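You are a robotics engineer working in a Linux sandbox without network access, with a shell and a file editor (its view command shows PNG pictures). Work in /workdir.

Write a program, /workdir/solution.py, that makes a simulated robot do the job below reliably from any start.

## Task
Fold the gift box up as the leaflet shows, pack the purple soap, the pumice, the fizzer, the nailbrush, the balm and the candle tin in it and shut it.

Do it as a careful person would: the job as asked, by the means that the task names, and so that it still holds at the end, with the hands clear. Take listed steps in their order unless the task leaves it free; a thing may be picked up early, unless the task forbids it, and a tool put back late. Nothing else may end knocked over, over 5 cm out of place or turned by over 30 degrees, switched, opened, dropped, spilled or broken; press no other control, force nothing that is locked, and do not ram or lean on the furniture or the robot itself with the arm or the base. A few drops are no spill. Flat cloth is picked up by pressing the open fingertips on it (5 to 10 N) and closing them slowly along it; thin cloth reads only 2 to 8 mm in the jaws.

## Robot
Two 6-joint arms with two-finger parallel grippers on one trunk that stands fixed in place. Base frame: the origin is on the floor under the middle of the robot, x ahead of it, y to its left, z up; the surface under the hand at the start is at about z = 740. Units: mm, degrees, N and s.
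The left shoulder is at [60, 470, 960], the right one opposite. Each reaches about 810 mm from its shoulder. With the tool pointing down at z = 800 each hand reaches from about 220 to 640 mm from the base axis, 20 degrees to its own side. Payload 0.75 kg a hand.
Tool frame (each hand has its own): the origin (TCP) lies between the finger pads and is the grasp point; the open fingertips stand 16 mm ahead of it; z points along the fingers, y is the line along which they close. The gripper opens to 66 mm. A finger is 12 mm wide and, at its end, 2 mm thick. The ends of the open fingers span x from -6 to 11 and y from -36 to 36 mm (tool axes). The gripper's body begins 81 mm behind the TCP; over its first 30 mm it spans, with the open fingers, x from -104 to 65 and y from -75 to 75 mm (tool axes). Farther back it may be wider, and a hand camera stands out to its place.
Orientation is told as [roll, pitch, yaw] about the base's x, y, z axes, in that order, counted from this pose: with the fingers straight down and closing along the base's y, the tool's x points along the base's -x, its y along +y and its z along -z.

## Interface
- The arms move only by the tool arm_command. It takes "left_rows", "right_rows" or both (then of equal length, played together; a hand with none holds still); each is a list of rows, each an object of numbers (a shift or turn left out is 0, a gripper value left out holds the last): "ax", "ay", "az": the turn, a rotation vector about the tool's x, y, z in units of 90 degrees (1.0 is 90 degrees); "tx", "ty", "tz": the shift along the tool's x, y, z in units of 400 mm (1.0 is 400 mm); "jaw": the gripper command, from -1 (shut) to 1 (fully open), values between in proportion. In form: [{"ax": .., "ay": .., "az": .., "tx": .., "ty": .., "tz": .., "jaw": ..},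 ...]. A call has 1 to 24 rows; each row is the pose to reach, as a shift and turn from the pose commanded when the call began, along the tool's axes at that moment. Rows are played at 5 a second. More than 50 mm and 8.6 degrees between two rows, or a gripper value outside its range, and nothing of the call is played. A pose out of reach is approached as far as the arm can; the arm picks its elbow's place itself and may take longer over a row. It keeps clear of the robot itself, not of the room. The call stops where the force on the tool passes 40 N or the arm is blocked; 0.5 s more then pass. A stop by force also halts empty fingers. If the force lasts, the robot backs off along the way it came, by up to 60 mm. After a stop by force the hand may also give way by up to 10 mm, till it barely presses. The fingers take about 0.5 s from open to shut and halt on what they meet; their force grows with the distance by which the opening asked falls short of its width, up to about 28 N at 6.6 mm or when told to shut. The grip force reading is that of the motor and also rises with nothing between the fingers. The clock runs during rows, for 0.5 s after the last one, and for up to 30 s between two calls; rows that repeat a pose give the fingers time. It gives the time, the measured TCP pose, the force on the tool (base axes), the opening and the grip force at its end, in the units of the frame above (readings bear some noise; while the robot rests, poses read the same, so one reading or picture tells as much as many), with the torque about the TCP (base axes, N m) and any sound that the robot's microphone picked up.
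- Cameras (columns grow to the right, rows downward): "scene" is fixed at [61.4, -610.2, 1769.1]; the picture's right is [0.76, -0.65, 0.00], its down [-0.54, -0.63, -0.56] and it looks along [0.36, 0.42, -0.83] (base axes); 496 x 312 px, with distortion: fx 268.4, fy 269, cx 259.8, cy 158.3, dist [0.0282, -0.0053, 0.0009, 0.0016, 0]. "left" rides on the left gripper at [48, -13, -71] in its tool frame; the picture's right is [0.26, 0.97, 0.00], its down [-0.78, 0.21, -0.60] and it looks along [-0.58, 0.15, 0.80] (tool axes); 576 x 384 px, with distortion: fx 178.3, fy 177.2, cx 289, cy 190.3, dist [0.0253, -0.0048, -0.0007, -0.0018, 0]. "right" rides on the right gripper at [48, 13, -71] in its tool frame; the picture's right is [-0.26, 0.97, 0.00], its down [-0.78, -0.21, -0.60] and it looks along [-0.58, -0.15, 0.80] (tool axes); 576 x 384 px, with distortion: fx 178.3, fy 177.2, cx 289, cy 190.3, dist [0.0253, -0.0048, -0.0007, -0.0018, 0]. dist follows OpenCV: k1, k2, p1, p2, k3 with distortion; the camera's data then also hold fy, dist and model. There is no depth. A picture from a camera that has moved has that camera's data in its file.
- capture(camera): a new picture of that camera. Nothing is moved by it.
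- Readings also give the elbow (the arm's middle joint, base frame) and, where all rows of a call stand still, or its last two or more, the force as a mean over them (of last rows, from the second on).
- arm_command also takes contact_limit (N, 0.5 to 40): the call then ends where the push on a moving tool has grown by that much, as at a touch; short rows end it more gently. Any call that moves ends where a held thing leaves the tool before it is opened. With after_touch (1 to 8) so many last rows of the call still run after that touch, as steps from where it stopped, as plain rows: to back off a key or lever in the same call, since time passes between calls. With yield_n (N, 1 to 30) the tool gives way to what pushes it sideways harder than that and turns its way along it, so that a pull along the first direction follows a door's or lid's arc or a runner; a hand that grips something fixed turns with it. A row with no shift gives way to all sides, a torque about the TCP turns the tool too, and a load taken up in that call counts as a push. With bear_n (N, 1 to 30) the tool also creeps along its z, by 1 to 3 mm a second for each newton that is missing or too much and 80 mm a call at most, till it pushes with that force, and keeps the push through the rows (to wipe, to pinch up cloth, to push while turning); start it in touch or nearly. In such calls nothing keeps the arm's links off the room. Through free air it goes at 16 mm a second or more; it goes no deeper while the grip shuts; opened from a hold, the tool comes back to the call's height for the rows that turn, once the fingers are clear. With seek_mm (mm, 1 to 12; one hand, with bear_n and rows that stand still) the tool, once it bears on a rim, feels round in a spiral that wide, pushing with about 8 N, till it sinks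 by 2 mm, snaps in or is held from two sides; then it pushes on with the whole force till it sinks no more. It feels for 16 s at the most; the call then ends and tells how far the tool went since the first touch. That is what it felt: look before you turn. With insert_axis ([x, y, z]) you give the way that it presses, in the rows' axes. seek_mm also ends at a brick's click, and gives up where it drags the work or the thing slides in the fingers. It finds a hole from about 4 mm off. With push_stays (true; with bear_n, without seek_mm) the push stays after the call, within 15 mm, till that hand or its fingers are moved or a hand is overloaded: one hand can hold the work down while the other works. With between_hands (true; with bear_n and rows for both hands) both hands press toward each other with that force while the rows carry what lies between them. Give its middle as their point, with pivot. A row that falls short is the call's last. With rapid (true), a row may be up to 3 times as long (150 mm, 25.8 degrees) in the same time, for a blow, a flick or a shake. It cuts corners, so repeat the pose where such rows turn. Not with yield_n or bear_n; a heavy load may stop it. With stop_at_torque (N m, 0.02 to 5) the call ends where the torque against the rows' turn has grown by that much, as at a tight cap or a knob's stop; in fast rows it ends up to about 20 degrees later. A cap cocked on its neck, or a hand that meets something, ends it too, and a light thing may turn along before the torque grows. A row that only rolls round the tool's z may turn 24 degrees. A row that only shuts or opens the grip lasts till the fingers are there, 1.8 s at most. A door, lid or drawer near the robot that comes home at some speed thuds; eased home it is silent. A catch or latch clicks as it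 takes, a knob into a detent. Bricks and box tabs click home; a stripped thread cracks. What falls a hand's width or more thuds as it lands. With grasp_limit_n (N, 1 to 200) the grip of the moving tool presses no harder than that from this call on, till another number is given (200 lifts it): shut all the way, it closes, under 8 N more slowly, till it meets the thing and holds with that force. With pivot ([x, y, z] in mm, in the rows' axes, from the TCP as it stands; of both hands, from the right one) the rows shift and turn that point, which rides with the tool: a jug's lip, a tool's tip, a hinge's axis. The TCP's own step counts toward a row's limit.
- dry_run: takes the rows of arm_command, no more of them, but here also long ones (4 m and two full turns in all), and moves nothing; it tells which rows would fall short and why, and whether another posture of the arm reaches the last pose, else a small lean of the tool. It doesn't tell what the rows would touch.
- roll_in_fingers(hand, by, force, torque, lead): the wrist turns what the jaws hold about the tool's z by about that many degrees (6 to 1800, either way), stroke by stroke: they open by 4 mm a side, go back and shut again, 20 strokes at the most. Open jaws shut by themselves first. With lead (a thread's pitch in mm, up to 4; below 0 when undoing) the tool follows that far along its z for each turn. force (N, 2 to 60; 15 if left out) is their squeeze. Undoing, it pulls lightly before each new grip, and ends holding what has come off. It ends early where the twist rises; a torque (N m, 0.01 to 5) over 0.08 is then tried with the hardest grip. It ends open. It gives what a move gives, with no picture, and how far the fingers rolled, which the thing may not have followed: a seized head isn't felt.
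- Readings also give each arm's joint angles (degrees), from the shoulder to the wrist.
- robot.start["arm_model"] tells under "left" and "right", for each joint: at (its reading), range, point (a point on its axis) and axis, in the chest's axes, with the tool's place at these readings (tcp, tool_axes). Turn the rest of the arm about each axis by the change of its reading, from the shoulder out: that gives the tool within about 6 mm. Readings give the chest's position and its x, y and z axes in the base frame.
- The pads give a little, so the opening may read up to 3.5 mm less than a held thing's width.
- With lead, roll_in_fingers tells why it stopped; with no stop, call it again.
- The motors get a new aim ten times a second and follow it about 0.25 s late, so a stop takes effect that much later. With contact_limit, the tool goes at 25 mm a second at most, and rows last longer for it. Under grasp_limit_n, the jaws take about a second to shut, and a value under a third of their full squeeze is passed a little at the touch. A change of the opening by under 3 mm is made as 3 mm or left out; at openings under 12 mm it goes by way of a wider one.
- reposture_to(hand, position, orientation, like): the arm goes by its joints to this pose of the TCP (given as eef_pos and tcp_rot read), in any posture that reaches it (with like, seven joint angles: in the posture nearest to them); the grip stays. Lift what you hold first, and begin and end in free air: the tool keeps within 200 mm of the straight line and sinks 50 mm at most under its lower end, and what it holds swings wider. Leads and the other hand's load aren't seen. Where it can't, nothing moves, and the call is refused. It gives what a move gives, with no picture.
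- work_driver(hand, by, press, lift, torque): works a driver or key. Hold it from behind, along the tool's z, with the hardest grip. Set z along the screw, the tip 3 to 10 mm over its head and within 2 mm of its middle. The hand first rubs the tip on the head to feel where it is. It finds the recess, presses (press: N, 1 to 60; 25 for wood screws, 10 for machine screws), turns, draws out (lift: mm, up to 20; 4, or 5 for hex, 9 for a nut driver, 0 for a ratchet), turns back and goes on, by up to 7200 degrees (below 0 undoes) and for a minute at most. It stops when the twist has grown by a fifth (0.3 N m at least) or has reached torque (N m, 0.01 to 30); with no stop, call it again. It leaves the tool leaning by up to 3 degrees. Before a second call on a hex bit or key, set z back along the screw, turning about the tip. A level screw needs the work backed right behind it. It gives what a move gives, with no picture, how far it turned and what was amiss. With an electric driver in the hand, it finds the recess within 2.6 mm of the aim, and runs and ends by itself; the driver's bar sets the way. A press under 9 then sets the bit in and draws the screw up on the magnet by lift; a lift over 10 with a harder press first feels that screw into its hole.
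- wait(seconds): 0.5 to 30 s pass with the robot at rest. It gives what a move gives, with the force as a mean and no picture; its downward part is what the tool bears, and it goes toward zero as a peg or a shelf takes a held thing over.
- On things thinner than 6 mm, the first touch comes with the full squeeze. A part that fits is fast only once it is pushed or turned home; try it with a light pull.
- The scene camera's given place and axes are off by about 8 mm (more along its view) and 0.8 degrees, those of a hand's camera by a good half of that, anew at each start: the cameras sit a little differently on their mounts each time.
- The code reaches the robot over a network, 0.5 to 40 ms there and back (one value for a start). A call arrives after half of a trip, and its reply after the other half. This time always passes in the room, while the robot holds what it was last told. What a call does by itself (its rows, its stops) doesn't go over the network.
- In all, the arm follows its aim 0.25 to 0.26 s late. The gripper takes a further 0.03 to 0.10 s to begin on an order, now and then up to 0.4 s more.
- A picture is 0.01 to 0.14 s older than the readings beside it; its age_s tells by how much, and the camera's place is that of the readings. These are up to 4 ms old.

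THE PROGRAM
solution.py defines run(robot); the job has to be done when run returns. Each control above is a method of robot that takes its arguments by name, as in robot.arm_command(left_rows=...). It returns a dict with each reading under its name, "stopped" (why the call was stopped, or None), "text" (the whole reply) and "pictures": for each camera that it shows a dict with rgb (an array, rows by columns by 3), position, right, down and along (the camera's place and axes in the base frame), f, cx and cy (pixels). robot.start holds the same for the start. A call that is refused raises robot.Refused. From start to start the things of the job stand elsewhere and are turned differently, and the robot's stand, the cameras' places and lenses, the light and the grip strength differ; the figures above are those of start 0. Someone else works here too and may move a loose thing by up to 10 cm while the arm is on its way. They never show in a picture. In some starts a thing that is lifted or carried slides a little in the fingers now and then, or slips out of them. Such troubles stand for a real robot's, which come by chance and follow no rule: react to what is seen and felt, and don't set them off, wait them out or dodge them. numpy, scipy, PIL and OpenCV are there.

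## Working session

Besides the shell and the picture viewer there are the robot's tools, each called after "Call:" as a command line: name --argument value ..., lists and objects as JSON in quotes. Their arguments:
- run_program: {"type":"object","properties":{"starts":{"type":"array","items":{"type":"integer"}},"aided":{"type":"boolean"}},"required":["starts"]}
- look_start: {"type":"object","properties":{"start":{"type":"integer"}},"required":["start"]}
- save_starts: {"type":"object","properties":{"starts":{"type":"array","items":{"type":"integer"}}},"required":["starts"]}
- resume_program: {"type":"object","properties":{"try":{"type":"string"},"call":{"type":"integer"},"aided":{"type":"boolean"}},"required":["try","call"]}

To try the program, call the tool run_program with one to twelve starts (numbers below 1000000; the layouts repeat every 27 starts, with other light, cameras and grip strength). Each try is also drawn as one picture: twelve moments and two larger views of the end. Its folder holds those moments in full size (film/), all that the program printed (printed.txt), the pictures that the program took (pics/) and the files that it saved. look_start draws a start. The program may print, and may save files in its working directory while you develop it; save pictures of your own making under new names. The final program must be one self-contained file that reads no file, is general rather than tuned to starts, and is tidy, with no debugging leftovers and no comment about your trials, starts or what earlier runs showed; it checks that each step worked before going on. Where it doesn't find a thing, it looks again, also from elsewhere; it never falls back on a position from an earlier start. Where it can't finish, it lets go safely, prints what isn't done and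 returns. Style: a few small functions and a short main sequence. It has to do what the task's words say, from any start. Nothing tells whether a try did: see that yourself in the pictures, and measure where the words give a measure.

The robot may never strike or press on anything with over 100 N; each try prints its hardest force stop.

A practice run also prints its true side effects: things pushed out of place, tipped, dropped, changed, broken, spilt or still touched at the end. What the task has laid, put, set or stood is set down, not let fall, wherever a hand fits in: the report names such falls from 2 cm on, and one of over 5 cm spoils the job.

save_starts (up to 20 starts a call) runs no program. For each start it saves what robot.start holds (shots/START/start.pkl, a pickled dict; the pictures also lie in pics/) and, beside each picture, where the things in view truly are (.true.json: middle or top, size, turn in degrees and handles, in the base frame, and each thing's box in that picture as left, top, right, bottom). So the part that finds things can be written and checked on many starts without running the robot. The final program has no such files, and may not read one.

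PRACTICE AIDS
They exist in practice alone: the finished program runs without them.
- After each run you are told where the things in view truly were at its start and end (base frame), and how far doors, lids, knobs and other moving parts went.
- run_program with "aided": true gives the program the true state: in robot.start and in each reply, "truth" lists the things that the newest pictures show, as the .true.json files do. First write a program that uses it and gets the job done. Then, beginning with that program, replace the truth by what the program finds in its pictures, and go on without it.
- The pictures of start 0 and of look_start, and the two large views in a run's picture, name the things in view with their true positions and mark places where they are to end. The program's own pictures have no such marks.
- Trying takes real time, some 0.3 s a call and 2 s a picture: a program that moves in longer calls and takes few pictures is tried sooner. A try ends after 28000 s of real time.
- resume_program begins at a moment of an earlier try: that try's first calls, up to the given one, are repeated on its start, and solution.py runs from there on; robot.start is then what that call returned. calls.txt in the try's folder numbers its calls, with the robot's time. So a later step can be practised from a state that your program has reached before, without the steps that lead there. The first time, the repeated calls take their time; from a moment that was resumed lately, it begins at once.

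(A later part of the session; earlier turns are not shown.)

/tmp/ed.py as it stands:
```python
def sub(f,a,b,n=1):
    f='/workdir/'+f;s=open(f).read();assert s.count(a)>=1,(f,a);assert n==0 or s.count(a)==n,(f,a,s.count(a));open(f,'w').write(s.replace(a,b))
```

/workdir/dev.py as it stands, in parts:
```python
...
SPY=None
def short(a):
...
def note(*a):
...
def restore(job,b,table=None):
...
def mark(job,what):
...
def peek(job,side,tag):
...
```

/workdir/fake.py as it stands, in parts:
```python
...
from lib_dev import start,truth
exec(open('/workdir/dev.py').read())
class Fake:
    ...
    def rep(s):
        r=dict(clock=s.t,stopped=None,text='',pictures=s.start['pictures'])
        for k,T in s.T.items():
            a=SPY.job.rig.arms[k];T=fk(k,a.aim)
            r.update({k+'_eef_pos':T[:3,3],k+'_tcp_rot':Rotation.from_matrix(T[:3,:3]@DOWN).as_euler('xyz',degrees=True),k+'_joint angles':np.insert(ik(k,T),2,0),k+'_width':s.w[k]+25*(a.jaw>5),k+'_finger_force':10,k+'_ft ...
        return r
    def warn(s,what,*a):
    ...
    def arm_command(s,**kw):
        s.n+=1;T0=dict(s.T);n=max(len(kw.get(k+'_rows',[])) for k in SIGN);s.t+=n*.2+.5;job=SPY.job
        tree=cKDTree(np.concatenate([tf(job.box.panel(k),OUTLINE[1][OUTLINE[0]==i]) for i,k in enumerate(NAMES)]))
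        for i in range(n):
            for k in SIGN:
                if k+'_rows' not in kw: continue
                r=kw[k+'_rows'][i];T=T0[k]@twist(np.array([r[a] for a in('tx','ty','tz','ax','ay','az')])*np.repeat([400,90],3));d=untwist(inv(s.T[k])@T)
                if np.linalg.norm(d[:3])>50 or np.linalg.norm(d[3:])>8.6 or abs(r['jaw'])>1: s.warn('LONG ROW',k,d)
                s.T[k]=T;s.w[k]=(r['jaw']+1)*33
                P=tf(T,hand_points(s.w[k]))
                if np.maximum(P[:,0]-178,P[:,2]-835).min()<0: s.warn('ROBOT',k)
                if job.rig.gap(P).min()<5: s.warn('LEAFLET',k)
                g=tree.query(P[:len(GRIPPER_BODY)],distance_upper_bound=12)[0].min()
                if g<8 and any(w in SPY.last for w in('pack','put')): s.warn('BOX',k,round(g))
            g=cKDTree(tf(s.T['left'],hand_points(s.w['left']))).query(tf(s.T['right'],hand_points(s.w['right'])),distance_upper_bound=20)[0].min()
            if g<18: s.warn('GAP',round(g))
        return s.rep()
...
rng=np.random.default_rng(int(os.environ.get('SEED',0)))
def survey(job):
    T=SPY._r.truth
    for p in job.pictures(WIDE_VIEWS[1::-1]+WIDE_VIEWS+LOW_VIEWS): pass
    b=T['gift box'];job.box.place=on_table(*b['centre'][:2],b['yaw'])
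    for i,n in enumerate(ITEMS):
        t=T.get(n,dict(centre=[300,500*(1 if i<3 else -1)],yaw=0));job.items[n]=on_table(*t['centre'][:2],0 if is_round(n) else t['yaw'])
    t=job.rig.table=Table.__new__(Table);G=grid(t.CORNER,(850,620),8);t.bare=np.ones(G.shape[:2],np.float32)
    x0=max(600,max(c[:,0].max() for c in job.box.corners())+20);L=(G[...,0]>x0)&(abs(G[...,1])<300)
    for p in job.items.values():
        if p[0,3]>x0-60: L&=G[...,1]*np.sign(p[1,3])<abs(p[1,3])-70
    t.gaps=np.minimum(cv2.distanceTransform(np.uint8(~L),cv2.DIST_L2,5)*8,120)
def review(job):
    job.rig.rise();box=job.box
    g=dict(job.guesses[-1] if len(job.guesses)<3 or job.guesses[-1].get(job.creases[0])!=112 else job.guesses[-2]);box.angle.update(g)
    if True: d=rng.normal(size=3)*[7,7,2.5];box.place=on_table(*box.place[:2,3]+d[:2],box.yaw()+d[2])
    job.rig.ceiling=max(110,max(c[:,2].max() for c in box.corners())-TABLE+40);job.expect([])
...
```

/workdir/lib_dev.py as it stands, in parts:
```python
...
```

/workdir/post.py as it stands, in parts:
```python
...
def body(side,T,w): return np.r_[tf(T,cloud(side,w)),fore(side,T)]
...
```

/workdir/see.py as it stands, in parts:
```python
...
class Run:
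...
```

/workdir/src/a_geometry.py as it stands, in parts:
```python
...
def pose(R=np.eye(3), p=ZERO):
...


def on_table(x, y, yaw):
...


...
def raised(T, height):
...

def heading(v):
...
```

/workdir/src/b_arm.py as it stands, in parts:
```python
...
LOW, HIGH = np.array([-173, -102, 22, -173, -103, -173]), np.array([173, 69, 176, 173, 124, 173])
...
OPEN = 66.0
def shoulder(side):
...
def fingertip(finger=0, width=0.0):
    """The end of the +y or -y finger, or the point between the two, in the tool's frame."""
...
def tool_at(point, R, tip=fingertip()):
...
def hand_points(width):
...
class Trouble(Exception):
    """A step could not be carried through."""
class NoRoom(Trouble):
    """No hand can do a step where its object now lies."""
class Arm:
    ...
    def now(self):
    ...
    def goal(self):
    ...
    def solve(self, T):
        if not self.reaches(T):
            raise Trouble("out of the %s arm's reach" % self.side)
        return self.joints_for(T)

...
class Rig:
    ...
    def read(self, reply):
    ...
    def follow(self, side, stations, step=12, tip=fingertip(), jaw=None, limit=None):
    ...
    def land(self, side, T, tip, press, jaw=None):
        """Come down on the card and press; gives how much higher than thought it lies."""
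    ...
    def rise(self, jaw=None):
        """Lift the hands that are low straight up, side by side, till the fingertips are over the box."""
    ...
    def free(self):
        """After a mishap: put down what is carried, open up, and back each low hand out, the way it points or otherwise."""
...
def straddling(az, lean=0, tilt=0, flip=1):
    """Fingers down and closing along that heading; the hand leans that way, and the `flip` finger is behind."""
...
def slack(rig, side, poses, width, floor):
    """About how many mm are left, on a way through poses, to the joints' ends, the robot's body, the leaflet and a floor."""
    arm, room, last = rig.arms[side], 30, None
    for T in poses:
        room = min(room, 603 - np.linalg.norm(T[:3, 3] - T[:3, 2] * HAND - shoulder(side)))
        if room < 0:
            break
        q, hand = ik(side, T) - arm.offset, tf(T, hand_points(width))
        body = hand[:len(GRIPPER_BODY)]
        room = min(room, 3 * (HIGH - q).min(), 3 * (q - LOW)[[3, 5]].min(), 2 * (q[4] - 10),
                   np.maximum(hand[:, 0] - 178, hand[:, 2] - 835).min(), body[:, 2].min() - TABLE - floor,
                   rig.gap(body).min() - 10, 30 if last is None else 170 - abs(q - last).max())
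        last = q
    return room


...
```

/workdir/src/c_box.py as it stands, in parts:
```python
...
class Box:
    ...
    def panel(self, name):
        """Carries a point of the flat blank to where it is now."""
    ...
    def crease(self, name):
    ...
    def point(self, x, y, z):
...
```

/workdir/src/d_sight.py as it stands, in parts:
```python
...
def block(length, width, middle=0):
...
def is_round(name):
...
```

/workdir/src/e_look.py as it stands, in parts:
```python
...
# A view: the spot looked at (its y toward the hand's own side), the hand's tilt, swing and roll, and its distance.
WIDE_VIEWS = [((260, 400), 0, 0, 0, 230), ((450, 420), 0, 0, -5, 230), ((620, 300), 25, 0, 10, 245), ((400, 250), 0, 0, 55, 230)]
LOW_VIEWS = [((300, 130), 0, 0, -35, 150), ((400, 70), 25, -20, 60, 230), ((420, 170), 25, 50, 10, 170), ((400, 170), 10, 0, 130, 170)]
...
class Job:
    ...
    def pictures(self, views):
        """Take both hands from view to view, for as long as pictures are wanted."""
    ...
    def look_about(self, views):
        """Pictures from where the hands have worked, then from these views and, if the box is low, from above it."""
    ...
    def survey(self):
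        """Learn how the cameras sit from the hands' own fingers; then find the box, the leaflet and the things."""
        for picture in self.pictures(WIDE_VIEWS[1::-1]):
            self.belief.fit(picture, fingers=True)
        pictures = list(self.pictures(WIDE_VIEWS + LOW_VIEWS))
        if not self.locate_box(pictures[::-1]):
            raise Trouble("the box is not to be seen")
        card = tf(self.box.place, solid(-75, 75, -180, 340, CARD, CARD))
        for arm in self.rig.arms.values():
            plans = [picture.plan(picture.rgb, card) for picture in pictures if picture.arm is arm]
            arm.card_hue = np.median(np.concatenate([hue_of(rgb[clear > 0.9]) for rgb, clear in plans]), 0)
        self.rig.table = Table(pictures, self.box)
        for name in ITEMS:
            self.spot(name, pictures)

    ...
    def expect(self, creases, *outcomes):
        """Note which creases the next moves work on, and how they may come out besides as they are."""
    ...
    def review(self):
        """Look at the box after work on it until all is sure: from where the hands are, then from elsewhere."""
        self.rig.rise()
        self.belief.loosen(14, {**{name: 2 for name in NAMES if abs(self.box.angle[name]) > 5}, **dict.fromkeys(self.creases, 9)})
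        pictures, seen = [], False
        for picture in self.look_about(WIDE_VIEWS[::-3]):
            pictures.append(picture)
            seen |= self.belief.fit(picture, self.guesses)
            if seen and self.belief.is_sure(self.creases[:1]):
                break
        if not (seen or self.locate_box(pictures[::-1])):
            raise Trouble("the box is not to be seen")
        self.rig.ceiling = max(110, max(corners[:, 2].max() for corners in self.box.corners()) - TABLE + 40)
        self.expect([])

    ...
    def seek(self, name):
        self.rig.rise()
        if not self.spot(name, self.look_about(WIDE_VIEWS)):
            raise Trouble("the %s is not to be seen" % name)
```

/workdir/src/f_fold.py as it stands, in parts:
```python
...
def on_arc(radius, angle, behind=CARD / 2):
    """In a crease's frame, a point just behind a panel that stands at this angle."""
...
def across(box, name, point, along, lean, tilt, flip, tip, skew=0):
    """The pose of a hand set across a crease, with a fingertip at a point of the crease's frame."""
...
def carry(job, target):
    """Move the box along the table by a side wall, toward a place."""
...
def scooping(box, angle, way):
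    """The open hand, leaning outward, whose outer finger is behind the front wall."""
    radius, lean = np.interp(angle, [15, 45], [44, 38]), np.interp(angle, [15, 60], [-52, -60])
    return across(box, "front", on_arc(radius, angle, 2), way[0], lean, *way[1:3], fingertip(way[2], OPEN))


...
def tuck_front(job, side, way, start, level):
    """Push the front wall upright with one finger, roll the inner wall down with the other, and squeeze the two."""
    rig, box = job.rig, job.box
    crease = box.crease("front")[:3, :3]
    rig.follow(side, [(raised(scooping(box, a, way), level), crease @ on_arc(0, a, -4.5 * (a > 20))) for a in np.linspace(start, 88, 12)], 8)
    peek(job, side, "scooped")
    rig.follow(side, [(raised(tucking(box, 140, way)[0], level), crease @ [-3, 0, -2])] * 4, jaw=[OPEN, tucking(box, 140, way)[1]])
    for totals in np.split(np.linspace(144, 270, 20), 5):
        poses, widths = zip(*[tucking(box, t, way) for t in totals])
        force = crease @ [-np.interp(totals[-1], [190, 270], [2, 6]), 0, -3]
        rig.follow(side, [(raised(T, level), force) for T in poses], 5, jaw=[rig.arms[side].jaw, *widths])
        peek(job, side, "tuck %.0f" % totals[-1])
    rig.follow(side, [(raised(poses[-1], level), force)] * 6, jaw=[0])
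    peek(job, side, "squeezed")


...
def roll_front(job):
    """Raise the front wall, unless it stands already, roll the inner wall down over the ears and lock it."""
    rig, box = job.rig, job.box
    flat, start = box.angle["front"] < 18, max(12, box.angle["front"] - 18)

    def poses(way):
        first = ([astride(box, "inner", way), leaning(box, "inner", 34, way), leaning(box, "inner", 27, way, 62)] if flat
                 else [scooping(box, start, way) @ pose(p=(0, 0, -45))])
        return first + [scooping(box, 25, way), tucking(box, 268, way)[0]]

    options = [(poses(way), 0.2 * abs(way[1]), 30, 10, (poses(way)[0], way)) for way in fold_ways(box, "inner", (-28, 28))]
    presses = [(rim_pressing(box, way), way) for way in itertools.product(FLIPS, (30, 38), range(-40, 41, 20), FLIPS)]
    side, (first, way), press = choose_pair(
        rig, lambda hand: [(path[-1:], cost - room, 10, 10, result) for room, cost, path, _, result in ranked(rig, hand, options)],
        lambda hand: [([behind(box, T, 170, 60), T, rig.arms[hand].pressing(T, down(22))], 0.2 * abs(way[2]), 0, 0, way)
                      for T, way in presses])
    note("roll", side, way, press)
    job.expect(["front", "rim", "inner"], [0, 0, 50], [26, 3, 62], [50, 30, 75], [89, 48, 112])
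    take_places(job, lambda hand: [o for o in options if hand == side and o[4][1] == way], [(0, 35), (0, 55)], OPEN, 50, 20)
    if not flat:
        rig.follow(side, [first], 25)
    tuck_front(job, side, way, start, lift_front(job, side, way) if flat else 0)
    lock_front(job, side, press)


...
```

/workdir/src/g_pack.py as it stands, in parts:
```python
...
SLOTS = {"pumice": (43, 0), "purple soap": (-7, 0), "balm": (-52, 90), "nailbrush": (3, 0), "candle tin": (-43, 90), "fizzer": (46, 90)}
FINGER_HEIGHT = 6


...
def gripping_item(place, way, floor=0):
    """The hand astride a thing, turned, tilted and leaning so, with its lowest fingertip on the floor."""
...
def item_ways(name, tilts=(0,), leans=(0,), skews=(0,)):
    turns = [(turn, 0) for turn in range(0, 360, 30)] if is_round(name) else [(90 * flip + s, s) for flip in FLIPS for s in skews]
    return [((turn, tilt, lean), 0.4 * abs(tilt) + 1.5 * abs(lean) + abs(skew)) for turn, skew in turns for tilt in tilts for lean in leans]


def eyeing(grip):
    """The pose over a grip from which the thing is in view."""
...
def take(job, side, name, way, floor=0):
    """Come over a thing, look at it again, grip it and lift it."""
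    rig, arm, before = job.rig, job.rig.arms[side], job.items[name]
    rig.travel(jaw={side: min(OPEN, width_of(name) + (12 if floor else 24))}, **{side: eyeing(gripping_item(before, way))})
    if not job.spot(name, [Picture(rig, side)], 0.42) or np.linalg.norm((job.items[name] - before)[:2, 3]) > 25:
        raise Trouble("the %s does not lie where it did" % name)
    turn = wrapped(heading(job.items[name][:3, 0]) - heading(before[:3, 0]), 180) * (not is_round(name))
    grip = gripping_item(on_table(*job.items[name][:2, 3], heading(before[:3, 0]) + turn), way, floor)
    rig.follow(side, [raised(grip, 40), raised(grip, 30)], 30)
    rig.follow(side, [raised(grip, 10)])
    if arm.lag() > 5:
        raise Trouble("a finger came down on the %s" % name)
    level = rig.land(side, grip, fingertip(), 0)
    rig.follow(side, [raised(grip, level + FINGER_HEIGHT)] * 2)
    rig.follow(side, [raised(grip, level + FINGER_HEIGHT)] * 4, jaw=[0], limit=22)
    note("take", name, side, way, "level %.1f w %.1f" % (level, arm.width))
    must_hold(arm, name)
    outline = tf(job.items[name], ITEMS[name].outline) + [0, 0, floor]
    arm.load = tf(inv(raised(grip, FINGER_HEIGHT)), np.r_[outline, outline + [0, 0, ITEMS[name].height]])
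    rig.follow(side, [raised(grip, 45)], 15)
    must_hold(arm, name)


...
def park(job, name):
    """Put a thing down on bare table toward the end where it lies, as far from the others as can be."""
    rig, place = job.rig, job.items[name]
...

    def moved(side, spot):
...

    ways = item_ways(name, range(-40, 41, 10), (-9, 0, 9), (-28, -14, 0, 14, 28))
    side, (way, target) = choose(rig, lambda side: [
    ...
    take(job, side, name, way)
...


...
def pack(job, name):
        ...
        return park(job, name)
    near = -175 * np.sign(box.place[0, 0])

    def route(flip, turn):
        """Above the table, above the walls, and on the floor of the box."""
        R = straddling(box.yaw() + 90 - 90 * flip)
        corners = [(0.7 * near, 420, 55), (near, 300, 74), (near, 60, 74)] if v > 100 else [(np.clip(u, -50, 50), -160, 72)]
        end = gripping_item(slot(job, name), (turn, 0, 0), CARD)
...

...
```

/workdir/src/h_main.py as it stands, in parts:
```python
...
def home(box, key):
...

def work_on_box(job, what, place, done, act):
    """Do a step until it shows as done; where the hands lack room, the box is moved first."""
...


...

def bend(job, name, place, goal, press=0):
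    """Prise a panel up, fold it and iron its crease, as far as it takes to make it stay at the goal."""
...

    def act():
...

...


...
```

```bash
cd /workdir; cp -r src old/src_073x; cat > /tmp/e1.py <<'E'
import sys;sys.path.insert(0,'/tmp')
from ed import sub
f='src/b_arm.py'
sub(f,'''raise Trouble("out of the %s arm's reach"''','''raise NoRoom("out of the %s arm's reach"''')
sub(f,"3 * (HIGH - q).min(), 3 * (q - LOW)[[3, 5]].min()","3 * (HIGH - 1 - q).min(), 3 * (q - LOW - 1)[[3, 5]].min()")
f='src/e_look.py'
sub(f,"WIDE_VIEWS = [((260, 400), 0, 0, 0, 230), ((450, 420), 0, 0, -5, 230), ((620, 300), 25, 0, 10, 245), ((400, 250), 0, 0, 55, 230)]",
"""WIDE_VIEWS = [((400, 250), 0, 0, 55, 230), ((260, 400), 0, 0, 0, 230), ((450, 420), 0, 0, -5, 230),
              ((620, 300), 25, 0, 10, 245), ((350, 520), 0, 0, 120, 230), ((620, 200), 25, 0, 165, 230)]""")
sub(f,"self.pictures(WIDE_VIEWS[1::-1])","self.pictures(WIDE_VIEWS[2:0:-1])")
sub(f,"self.pictures(WIDE_VIEWS + LOW_VIEWS)","self.pictures(WIDE_VIEWS[1:] + WIDE_VIEWS[:1] + LOW_VIEWS)")
sub(f,"self.look_about(WIDE_VIEWS[::-3])","self.look_about(WIDE_VIEWS[:2])")
sub(f,"self.look_about(WIDE_VIEWS))","self.look_about(WIDE_VIEWS[1:] + WIDE_VIEWS[:1]))")
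sub('fake.py',"WIDE_VIEWS[1::-1]+WIDE_VIEWS+LOW_VIEWS","WIDE_VIEWS[2:0:-1]+WIDE_VIEWS[1:]+WIDE_VIEWS[:1]+LOW_VIEWS")
f='src/f_fold.py'
sub(f,"""    radius, lean = np.interp(angle, [15, 45], [44, 38]), np.interp(angle, [15, 60], [-52, -60])
    return across(box, "front", on_arc(radius, angle, 2), way[0], lean, *way[1:3], fingertip(way[2], OPEN))""",
"""    lean = np.interp(angle, [15, 60], [-52, -60])
    return across(box, "front", on_arc(45, angle, 2), way[0], lean, *way[1:3], fingertip(way[2], OPEN))""")
sub(f,"""    peek(job, side, "scooped")
""","""    peek(job, side, "scooped")
    if (tf(rig.arms[side].now(), fingertip()) - tf(rig.arms[side].goal(), fingertip())) @ crease[:, 0] > 4.5:
        raise Trouble("the front wall does not come upright")
""")
sub(f,"""        peek(job, side, "tuck %.0f" % totals[-1])
""","""        peek(job, side, "tuck %.0f" % totals[-1])
        if rig.arms[side].width > widths[-1] + 9:
            raise Trouble("the inner wall does not roll down")
""")
sub(f,"[0, 0, 50], [26, 3, 62], [50, 30, 75], [89, 48, 112])","[0, 0, 50], [26, 3, 62], [50, 2, 65], [50, 30, 75], [89, 48, 112])")
f='src/g_pack.py'
sub(f,"""    level = rig.land(side, grip, fingertip(), 0)
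    rig.follow(side, [raised(grip, level + FINGER_HEIGHT)] * 2)
    rig.follow(side, [raised(grip, level + FINGER_HEIGHT)] * 4, jaw=[0], limit=22)
""","""    level, held = rig.land(side, grip, fingertip(), 0), raised(grip, 6 - abs(way[2]) / 3.5)
    rig.follow(side, [raised(held, level)] * 2)
    rig.follow(side, [raised(held, level)] * 4, jaw=[0], limit=22)
""")
sub(f,"tf(inv(raised(grip, FINGER_HEIGHT)), np.r_","tf(inv(held), np.r_")
sub(f,"FINGER_HEIGHT = 6\n","")
sub(f,"(-9, 0, 9), (-28, -14, 0, 14, 28))","(-18, -9, 0, 9, 18), (-24, -12, 0, 12, 24))")
sub(f,"near = -175 * np.sign","near = -148 * np.sign")
sub(f,"[(0.7 * near, 420, 55), (near, 300, 74), (near, 60, 74)]","[(0.75 * near, 420, 60), (near, 320, 82), (near, 100, 78)]")
f='src/h_main.py'
s=open('/workdir/'+f).read()
i,j=s.index('def work_on_box'),s.index('def bend')
s=s[:i]+'''def attempt(job, act):
    """Try a step; gives the trouble that ended it, if any, with the hands freed."""
    try:
        act()
    except Trouble as trouble:
        note("no room" if isinstance(trouble, NoRoom) else "TROUBLE", trouble)
        job.rig.free()
        return trouble


def make_room(job, place):
    attempt(job, lambda: carry(job, home(job.box, place)))
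    job.review()


def work_on_box(job, what, place, done, act):
    """Do a step until it shows as done; where the hands lack room, the box is moved."""
    job.wary = True
    for _ in range(7):
        if done():
            return
        mark(job, what)
        trouble = attempt(job, act)
        job.review()
        if isinstance(trouble, NoRoom):
            make_room(job, place)
    if not done():
        raise Trouble("could not " + what)


def work_on_item(job, what, name, done, act):
    """Move a thing until it shows where it belongs; after a mishap it is looked for anew."""
    job.wary = True
    for _ in range(7):
        if name not in job.items:
            job.seek(name)
        if done():
            return
        mark(job, what + " " + name)
        trouble = attempt(job, lambda: act(job, name))
        if isinstance(trouble, NoRoom) and act is pack:
            make_room(job, "packing")
        elif trouble:
            del job.items[name]
    raise Trouble("could not %s the %s" % (what, name))


'''+s[j:]
open('/workdir/'+f,'w').write(s)
sub('fake.py',"""                if g<8 and any""","""                a=job.rig.arms[k]
                if 'pack' in SPY.last and len(a.load) and tf(T,fingertip())[2]>800:
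                    g2=tree.query(np.r_[P,tf(T,a.load)],distance_upper_bound=20)[0].min()
                    if g2<11: s.warn('LANE',k,round(g2))
                if g<8 and any""")
sub('fake.py',"    job.rig.rise();box=job.box\n","    job.rig.rise();box=job.box\n    if sys._getframe(1).f_locals.get('trouble'): job.expect([]);return\n")
sub('fake.py',"k+'_width':s.w[k]+25*(a.jaw>5)","k+'_width':s.w[k]+25*(a.jaw>5)*('roll' not in SPY.last)")
E
python3 /tmp/e1.py; (python3 fake.py 0 9 19 12) 2>&1 | tail -30 &  (python3 fake.py 5 23 1 24) 2>&1 | tail -30; wait
```

```text
9 DONE t=1142 cpu=16
   carries: ['fold in the back ear-', 'roll the front wall', 'pack candle tin'] parked 4
    481  975 WARN LANE pack nailbrush ['pack:146', '<lambda>:53'] ('right', 2)
    481  975 WARN BOX pack nailbrush ['pack:146', '<lambda>:53'] ('right', 2)
    513 1037 WARN LANE pack candle tin ['pack:146', '<lambda>:53'] ('right', 3)
    513 1037 WARN BOX pack candle tin ['pack:146', '<lambda>:53'] ('right', 3)
    535 1077 WARN LANE pack fizzer ['pack:146', '<lambda>:53'] ('right', 3)
    535 1077 WARN BOX pack fizzer ['pack:146', '<lambda>:53'] ('right', 3)
    556 1127 WARN GAP shut the lid ['shut_lid:425', '<lambda>:119'] (18,)
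    557 1129 WARN GAP shut the lid ['shut_lid:428', '<lambda>:119'] (12,)
19 DONE t=1131 cpu=16
   carries: ['fold in the back ear+', 'roll the front wall', 'pack pumice'] parked 4
    435  903 WARN LANE pack pumice ['pack:146', '<lambda>:53'] ('left', 1)
    435  903 WARN BOX pack pumice ['pack:146', '<lambda>:53'] ('left', 1)
    455  938 WARN LANE pack purple soap ['pack:146', '<lambda>:53'] ('left', 1)
    455  938 WARN BOX pack purple soap ['pack:146', '<lambda>:53'] ('left', 1)
    474  967 WARN LANE pack balm ['pack:146', '<lambda>:53'] ('left', 1)
    474  967 WARN BOX pack balm ['pack:146', '<lambda>:53'] ('left', 1)
    555 1116 WARN GAP shut the lid ['shut_lid:425', '<lambda>:119'] (17,)
    556 1118 WARN GAP shut the lid ['shut_lid:428', '<lambda>:119'] (12,)
12 DONE t=1122 cpu=17
   carries: ['fold in the back ear+', 'fold in the front ear-', 're ((21,left))'] parked 4
    429  883 WARN LANE pack pumice ['pack:146', '<lambda>:53'] ('left', 2)
    429  883 WARN BOX pack pumice ['pack:146', '<lambda>:53'] ('left', 2)
    450  922 WARN LANE pack purple soap ['pack:146', '<lambda>:53'] ('left', 2)
    450  922 WARN BOX pack purple soap ['pack:146', '<lambda>:53'] ('left', 2)
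    469  951 WARN LANE pack balm ['pack:146', '<lambda>:53'] ('left', 2)
    469  951 WARN BOX pack balm ['pack:146', '<lambda>:53'] ('left', 2)
    551 1106 WARN GAP shut the lid ['shut_lid:425', '<lambda>:119'] (18,)
    552 1108 WARN GAP shut the lid ['shut_lid:428', '<lambda>:119'] (12,)
23 DONE t=1125 cpu=16
   carries: ['fold in the back ear+', 'roll the front wall'] parked 5
    434  883 WARN LANE pack pumice ['pack:146', '<lambda>:53'] ('left', 1)
    434  883 WARN BOX pack pumice ['pack:146', '<lambda>:53'] ('left', 1)
    454  918 WARN LANE pack purple soap ['pack:146', '<lambda>:53'] ('left', 1)
    454  918 WARN BOX pack purple soap ['pack:146', '<lambda>:53'] ('left', 1)
    473  950 WARN LANE pack balm ['pack:146', '<lambda>:53'] ('left', 3)
    473  950 WARN BOX pack balm ['pack:146', '<lambda>:53'] ('left', 3)
    556 1110 WARN GAP shut the lid ['shut_lid:425', '<lambda>:119'] (17,)
    557 1112 WARN GAP shut the lid ['shut_lid:428', '<lambda>:119'] (13,)
1 DONE t=1183 cpu=17
   carries: ['fold in the back ear+', 'roll the front wall', 'pack pumice'] parked 5
    455  944 WARN LANE pack pumice ['pack:146', '<lambda>:53'] ('left', 1)
    455  944 WARN BOX pack pumice ['pack:146', '<lambda>:53'] ('left', 1)
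    475  980 WARN LANE pack purple soap ['pack:146', '<lambda>:53'] ('left', 4)
    475  980 WARN BOX pack purple soap ['pack:146', '<lambda>:53'] ('left', 4)
    495 1013 WARN LANE pack balm ['pack:146', '<lambda>:53'] ('left', 1)
    495 1013 WARN BOX pack balm ['pack:146', '<lambda>:53'] ('left', 1)
    577 1168 WARN GAP shut the lid ['shut_lid:425', '<lambda>:119'] (16,)
    578 1170 WARN GAP shut the lid ['shut_lid:428', '<lambda>:119'] (12,)
24 DONE t=1135 cpu=17
   carries: ['fold in the back ear+', 'roll the front wall', 'roll the front wall', 'fold up the wing+'] parked 4
    504  996 WARN LANE pack nailbrush ['pack:146', '<lambda>:53'] ('right', 3)
    504  996 WARN BOX pack nailbrush ['pack:146', '<lambda>:53'] ('right', 3)
    524 1028 WARN LANE pack candle tin ['pack:146', '<lambda>:53'] ('right', 3)
    524 1028 WARN BOX pack candle tin ['pack:146', '<lambda>:53'] ('right', 3)
    545 1066 WARN LANE pack fizzer ['pack:146', '<lambda>:53'] ('right', 3)
    545 1066 WARN BOX pack fizzer ['pack:146', '<lambda>:53'] ('right', 3)
    566 1119 WARN GAP shut the lid ['shut_lid:425', '<lambda>:119'] (17,)
    567 1122 WARN GAP shut the lid ['shut_lid:428', '<lambda>:119'] (12,)
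```

```bash
cd /workdir; cat > /tmp/t8.py <<'E'
exec(open('/workdir/see.py').read())
R=Run('073.72');rig=R.job.rig;rig.table=None
for a in rig.arms.values(): a.offset=np.zeros(6)
for back in (16,31,40):
  box=Box(on_table(402,0,-3));box.angle.update({'side+':89,'side-':89,'wing+':91,'wing-':91,'flap':79,'back':back,'front':89,'rim':88,'inner':92,'back ear+':89,'back ear-':89,'front ear+':89,'front ear-':89})
  tree=cKDTree(np.concatenate([tf(box.panel(k),OUTLINE[1][OUTLINE[0]==i]) for i,k in enumerate(NAMES)]))
  for u,h,lean in ((-175,74,0),(-148,74,0),(-148,74,15),(-148,74,22),(-140,74,22),(-140,66,28)):
    out=[]
    for flip in FLIPS:
        Rm=straddling(box.yaw(),-lean,0,flip);load=tf(pose(rz(90),(3,0,22)),np.r_[block(72,50),block(72,50)-[0,0,23]]*[1,1,1])
        load=np.r_[block(72,50)+[3,0,22],block(72,50)+[3,0,-1]]
        Ts=[tool_at(box.point(u,v,h),Rm) for v in range(100,330,10)]
        out.append('%3.0f slack %3.0f'%(min(tree.query(tf(T,np.r_[hand_points(48),load]))[0].min() for T in Ts),slack(rig,'left',Ts[::5],48,60)))
    print(back,u,h,lean,out,Rm[:,2])
E
python3 /tmp/t8.py
```

```text
16 -175 74 0 [' 53 slack  17', ' 53 slack  17'] [ 0.  0. -1.]
16 -148 74 0 [' 29 slack  30', ' 29 slack  30'] [ 0.  0. -1.]
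16 -148 74 15 [' 39 slack  10', ' 39 slack  19'] [ 0.3 -0.  -1. ]
16 -148 74 22 [' 40 slack -20', ' 40 slack  14'] [ 0.4 -0.  -0.9]
16 -140 74 22 [' 32 slack -24', ' 32 slack  21'] [ 0.4 -0.  -0.9]
16 -140 66 28 [' 32 slack  14', ' 32 slack  14'] [ 0.5 -0.  -0.9]
31 -175 74 0 [' 29 slack  17', ' 29 slack  17'] [ 0.  0. -1.]
31 -148 74 0 [' 12 slack  30', ' 12 slack  30'] [ 0.  0. -1.]
31 -148 74 15 [' 32 slack  10', ' 32 slack  19'] [ 0.3 -0.  -1. ]
31 -148 74 22 [' 39 slack -20', ' 39 slack  14'] [ 0.4 -0.  -0.9]
31 -140 74 22 [' 31 slack -24', ' 31 slack  21'] [ 0.4 -0.  -0.9]
31 -140 66 28 [' 32 slack  14', ' 32 slack  14'] [ 0.5 -0.  -0.9]
40 -175 74 0 [' 17 slack  17', ' 17 slack  17'] [ 0.  0. -1.]
40 -148 74 0 ['  3 slack  30', '  3 slack  30'] [ 0.  0. -1.]
40 -148 74 15 [' 24 slack  10', ' 24 slack  19'] [ 0.3 -0.  -1. ]
40 -148 74 22 [' 37 slack -20', ' 38 slack  14'] [ 0.4 -0.  -0.9]
40 -140 74 22 [' 31 slack -24', ' 31 slack  21'] [ 0.4 -0.  -0.9]
40 -140 66 28 [' 32 slack  14', ' 32 slack  14'] [ 0.5 -0.  -0.9]
```

```bash
cd /workdir; cat > /tmp/e1.py <<'E'
import sys;sys.path.insert(0,'/tmp')
from ed import sub
f='src/g_pack.py'
sub(f,"R = straddling(box.yaw() + 90 - 90 * flip)","R = ry(-13 * (v > 100)) @ straddling(box.yaw() + 90 - 90 * flip)")
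sub(f,"(near, 320, 82), (near, 100, 78)]","(near, 320, 74), (near, 90, 78)]")
sub('fake.py',"    if True: d=rng","    if box.angle['back']==40: box.angle['back']=32\n    if True: d=rng")
E
python3 /tmp/e1.py; (python3 fake.py 0 9 ) 2>&1 | grep -v GAP | tail -30 &  (python3 fake.py 5 24) 2>&1 | grep -v GAP| tail -30; wait; grep -h -A1 "== pack" /tmp/fk/{0,9}/log.txt | grep score | awk '{printf "%s ",$4}'
cat > /tmp/t9.py <<'E'
"""parking feasibility with real tables, items jittered"""
exec(open('/workdir/see.py').read())
from multiprocessing import Pool
class Stop(Exception): pass
def one(run):
    global take,note
    R=Run(run);m=R.S['marks'][min(R.S['marks'])];out=[];rng=np.random.default_rng(0)
    def take(job,side,name,way,floor=0): raise Stop(way)
    for k in ITEMS:
        restore(R.job,m[1],R.S['table']);t=m[3][k];P=on_table(*t['centre'][:2],0 if is_round(k) else t['yaw'])
        if min(np.linalg.norm((P[:3,3]-shoulder(s))[:2]) for s in SIGN)<610: continue
        res=[]
        for j in range(4):
            R.job.items[k]=on_table(*P[:2,3]+rng.normal(size=2)*6*(j>0),heading(P[:3,0])+rng.normal()*4*(j>0));seen=[];note=lambda *a:seen.append(a)
            try: park(R.job,k)
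            except Stop as e: res.append('%s%d'%(short(e.args[0]),seen[-1][1][0][0]))
            except NoRoom: res.append('NONE')
        out.append('%s %s %s %s'%(run,k,short(P),' '.join(res)))
    return out
print('\n'.join(sum(Pool(2).map(one,sys.argv[1:]),[])))
E
echo; time python3 /tmp/t9.py 073.54 073.72 073.75 073.76 073.80 073.63 073.67 073.71 073.55 073.56
```

```text
0 DONE t=1115 cpu=14
   carries: ['fold in the back ear+', 'roll the front wall', 'pack pumice'] parked 3
9 DONE t=1136 cpu=17
   carries: ['fold in the back ear-', 'roll the front wall', 'pack candle tin'] parked 4
5 DONE t=1177 cpu=18
   carries: ['fold in the back ear+', 'roll the front wall', 'pack pumice'] parked 5
24 DONE t=1131 cpu=17
   carries: ['fold in the back ear-', 'roll the front wall', 'pack candle tin'] parked 4
((6,left)) ((19,left)) ((20,left)) ((22,right)) ((22,right)) ((8,right)) ((18,left)) ((21,left)) ((21,left)) ((0,right)) ((19,right)) ((19,right)) 
073.54 nailbrush (674,-369,100) (90,0,18)67 (90,0,18)67 (90,0,18)65 (90,0,18)67
073.54 fizzer (681,-171,0) (270,40,0)49 (300,30,0)58 (270,40,0)49 (270,40,0)49
073.72 nailbrush (686,-296,-33) (90,-30,-9)57 (90,-30,-9)57 (90,-30,-9)48 (90,-30,0)59
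073.75 nailbrush (730,-330,152) (-90,-30,-9)42 (-90,-30,-9)44 (-78,-30,-9)28 (-90,-30,-9)49
073.76 pumice (659,154,66) (-66,-20,-18)8 (-66,-30,-18)7 NONE (-66,-20,-18)13
073.76 balm (668,279,0) (90,-20,0)81 (90,-20,0)84 (90,-20,0)81 (90,-20,0)73
073.80 pumice (683,271,43) (-90,20,-18)54 (-90,20,-18)52 (90,-20,18)52 (90,-10,18)56
073.63 balm (713,289,0) (60,-30,0)55 (240,30,0)53 (60,-30,0)57 (240,30,0)54
073.67 purple soap (706,400,-115) (-90,-10,18)52 (-90,-10,18)50 (-90,-20,18)47 (-90,-10,18)58
073.67 nailbrush (642,-280,-46) (90,-10,-9)74 (90,-10,-9)75 (90,-20,-9)71 (90,-20,-9)71
073.71 nailbrush (687,-382,-55) (90,-10,-18)63 (90,-10,-18)63 (90,-10,-18)59 (90,-20,-9)67
073.56 pumice (665,307,-17) (-90,20,0)78 (-90,20,0)74 (-90,20,0)82 (-90,20,0)81
073.56 balm (708,427,0) (60,-30,0)73 (270,20,0)74 (60,-30,0)73 (60,-30,0)73
real	0m31.034s
user	0m56.552s
sys	0m0.159s
```

```bash
cd /workdir; cat > /tmp/t10.py <<'E'
exec(open('/workdir/see.py').read())
R=Run('073.76');m=R.S['marks'][min(R.S['marks'])];restore(R.job,m[1],R.S['table']);rig=R.job.rig;print(R.job.items['pumice'][:2,3])
P=on_table(659,154,66);res=[]
for way,cost in item_ways('pumice',range(-50,51,10),(-24,-18,-9,0,9,18,24),(-36,-24,-12,0,12,24,36)):
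    T=gripping_item(P,way);hand=tf(T,hand_points(66));body=hand[:len(GRIPPER_BODY)];q=ik('left',T)
    s=slack(rig,'left',[eyeing(T),T,raised(T,45)],66,24)
    if s>-3: res.append((round(s),way,round(603-np.linalg.norm(T[:3,3]-T[:3,2]*HAND-shoulder('left'))),round(body[:,2].min()-TABLE-24),round(rig.gap(body).min()-10),round(rig.gap(hand).min()),q[3:].round(0)))
for r in sorted(res,key=lambda r:-r[0])[:22]: print(r)
E
python3 /tmp/t10.py
```

```text
[659. 155.]
(24, (-54, -20, -24), 38, 30, 83, 60, array([  2.,  36., 123.]))
(23, (54, -20, 24), 35, 30, 91, 69, array([ -10.,   37., -109.]))
(22, (126, 20, 24), 34, 32, 83, 60, array([  2.,  37., -56.]))
(21, (54, -30, 24), 45, 21, 108, 70, array([-32.,  33., -88.]))
(21, (-126, 20, -24), 33, 32, 86, 68, array([-9., 38., 69.]))
(21, (-66, -30, -24), 39, 21, 68, 58, array([34., 37., 82.]))
(21, (-66, -20, -24), 33, 30, 72, 58, array([ 14.,  39., 102.]))
(21, (-54, -30, -24), 52, 21, 83, 60, array([ 25.,  28., 100.]))
(21, (-54, -30, -18), 38, 22, 71, 57, array([ 25.,  37., 103.]))
(20, (114, 20, 24), 31, 32, 73, 59, array([ 13.,  40., -77.]))
(20, (126, 30, 18), 35, 20, 71, 57, array([ 25.,  37., -75.]))
(19, (114, 30, 24), 39, 19, 69, 58, array([ 33.,  37., -97.]))
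(19, (126, 30, 24), 50, 19, 84, 60, array([ 24.,  28., -78.]))
(19, (-126, 30, -24), 44, 19, 108, 69, array([-31.,  33.,  91.]))
(16, (66, -20, 24), 27, 30, 95, 65, array([-19.,  43., -90.]))
(16, (-114, 20, -24), 26, 32, 93, 65, array([-19.,  43.,  88.]))
(14, (54, -30, 18), 29, 22, 102, 67, array([-29.,  43., -94.]))
(14, (-126, 30, -18), 27, 20, 100, 66, array([-29.,  43.,  85.]))
(14, (-114, 30, -24), 29, 19, 101, 66, array([-36.,  44., 104.]))
(12, (54, -10, 24), 20, 37, 73, 68, array([   6.,   47., -124.]))
(12, (66, -30, 24), 28, 21, 103, 66, array([-36.,  44., -75.]))
(12, (66, -10, 24), 21, 37, 81, 64, array([  -2.,   47., -106.]))
```

```bash
cd /workdir; cat > /tmp/e1.py <<'E'
import sys;sys.path.insert(0,'/tmp')
from ed import sub
f='src/g_pack.py'
sub(f,"raised(grip, 6 - abs(way[2]) / 3.5)","raised(grip, 6 - abs(way[2]) / 2.2)")
sub(f,"(-18, -9, 0, 9, 18), (-24","(-23, -17, -9, 0, 9, 17, 23), (-24")
sub(f,"0.4 * abs(tilt) + 1.5 * abs(lean) + abs(skew)","0.4 * abs(tilt) + 0.16 * lean ** 2 + abs(skew)")
E
python3 /tmp/e1.py; python3 /tmp/t9.py 073.54 073.76 073.80 073.67 073.71; python3 fake.py 3 | grep -v GAP; cat solution.py
```

```text
073.54 nailbrush (674,-369,100) (-90,0,-9)58 (-90,0,-9)58 (90,0,17)44 (-90,0,-9)67
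073.54 fizzer (681,-171,0) (270,40,0)49 (300,30,0)58 (270,40,0)49 (270,40,0)49
073.76 pumice (659,154,66) (-66,-30,-17)-15 (-66,-30,-17)-14 (-66,-20,-23)-43 (-66,-20,-17)-9
073.76 balm (668,279,0) (90,-20,0)81 (90,-20,0)84 (90,-20,0)81 (90,-20,0)73
073.80 pumice (683,271,43) (78,-20,9)43 (78,-20,9)40 (-102,30,-9)46 (90,-20,9)50
073.67 purple soap (706,400,-115) (-102,-30,9)40 (-114,-30,9)37 (-102,-30,9)38 (-102,-30,9)45
073.67 nailbrush (642,-280,-46) (90,-10,-9)75 (90,-10,-9)76 (90,-20,-9)72 (90,-20,-9)72
073.71 nailbrush (687,-382,-55) (90,-20,-9)61 (90,-20,-9)62 (90,-20,-9)50 (90,-20,-9)68
3 DONE t=1178 cpu=20
   carries: ['fold in the back ear+', 'roll the front wall', 'pack pumice'] parked 5
exec(open('/workdir/dev.py').read())
run=session()
```

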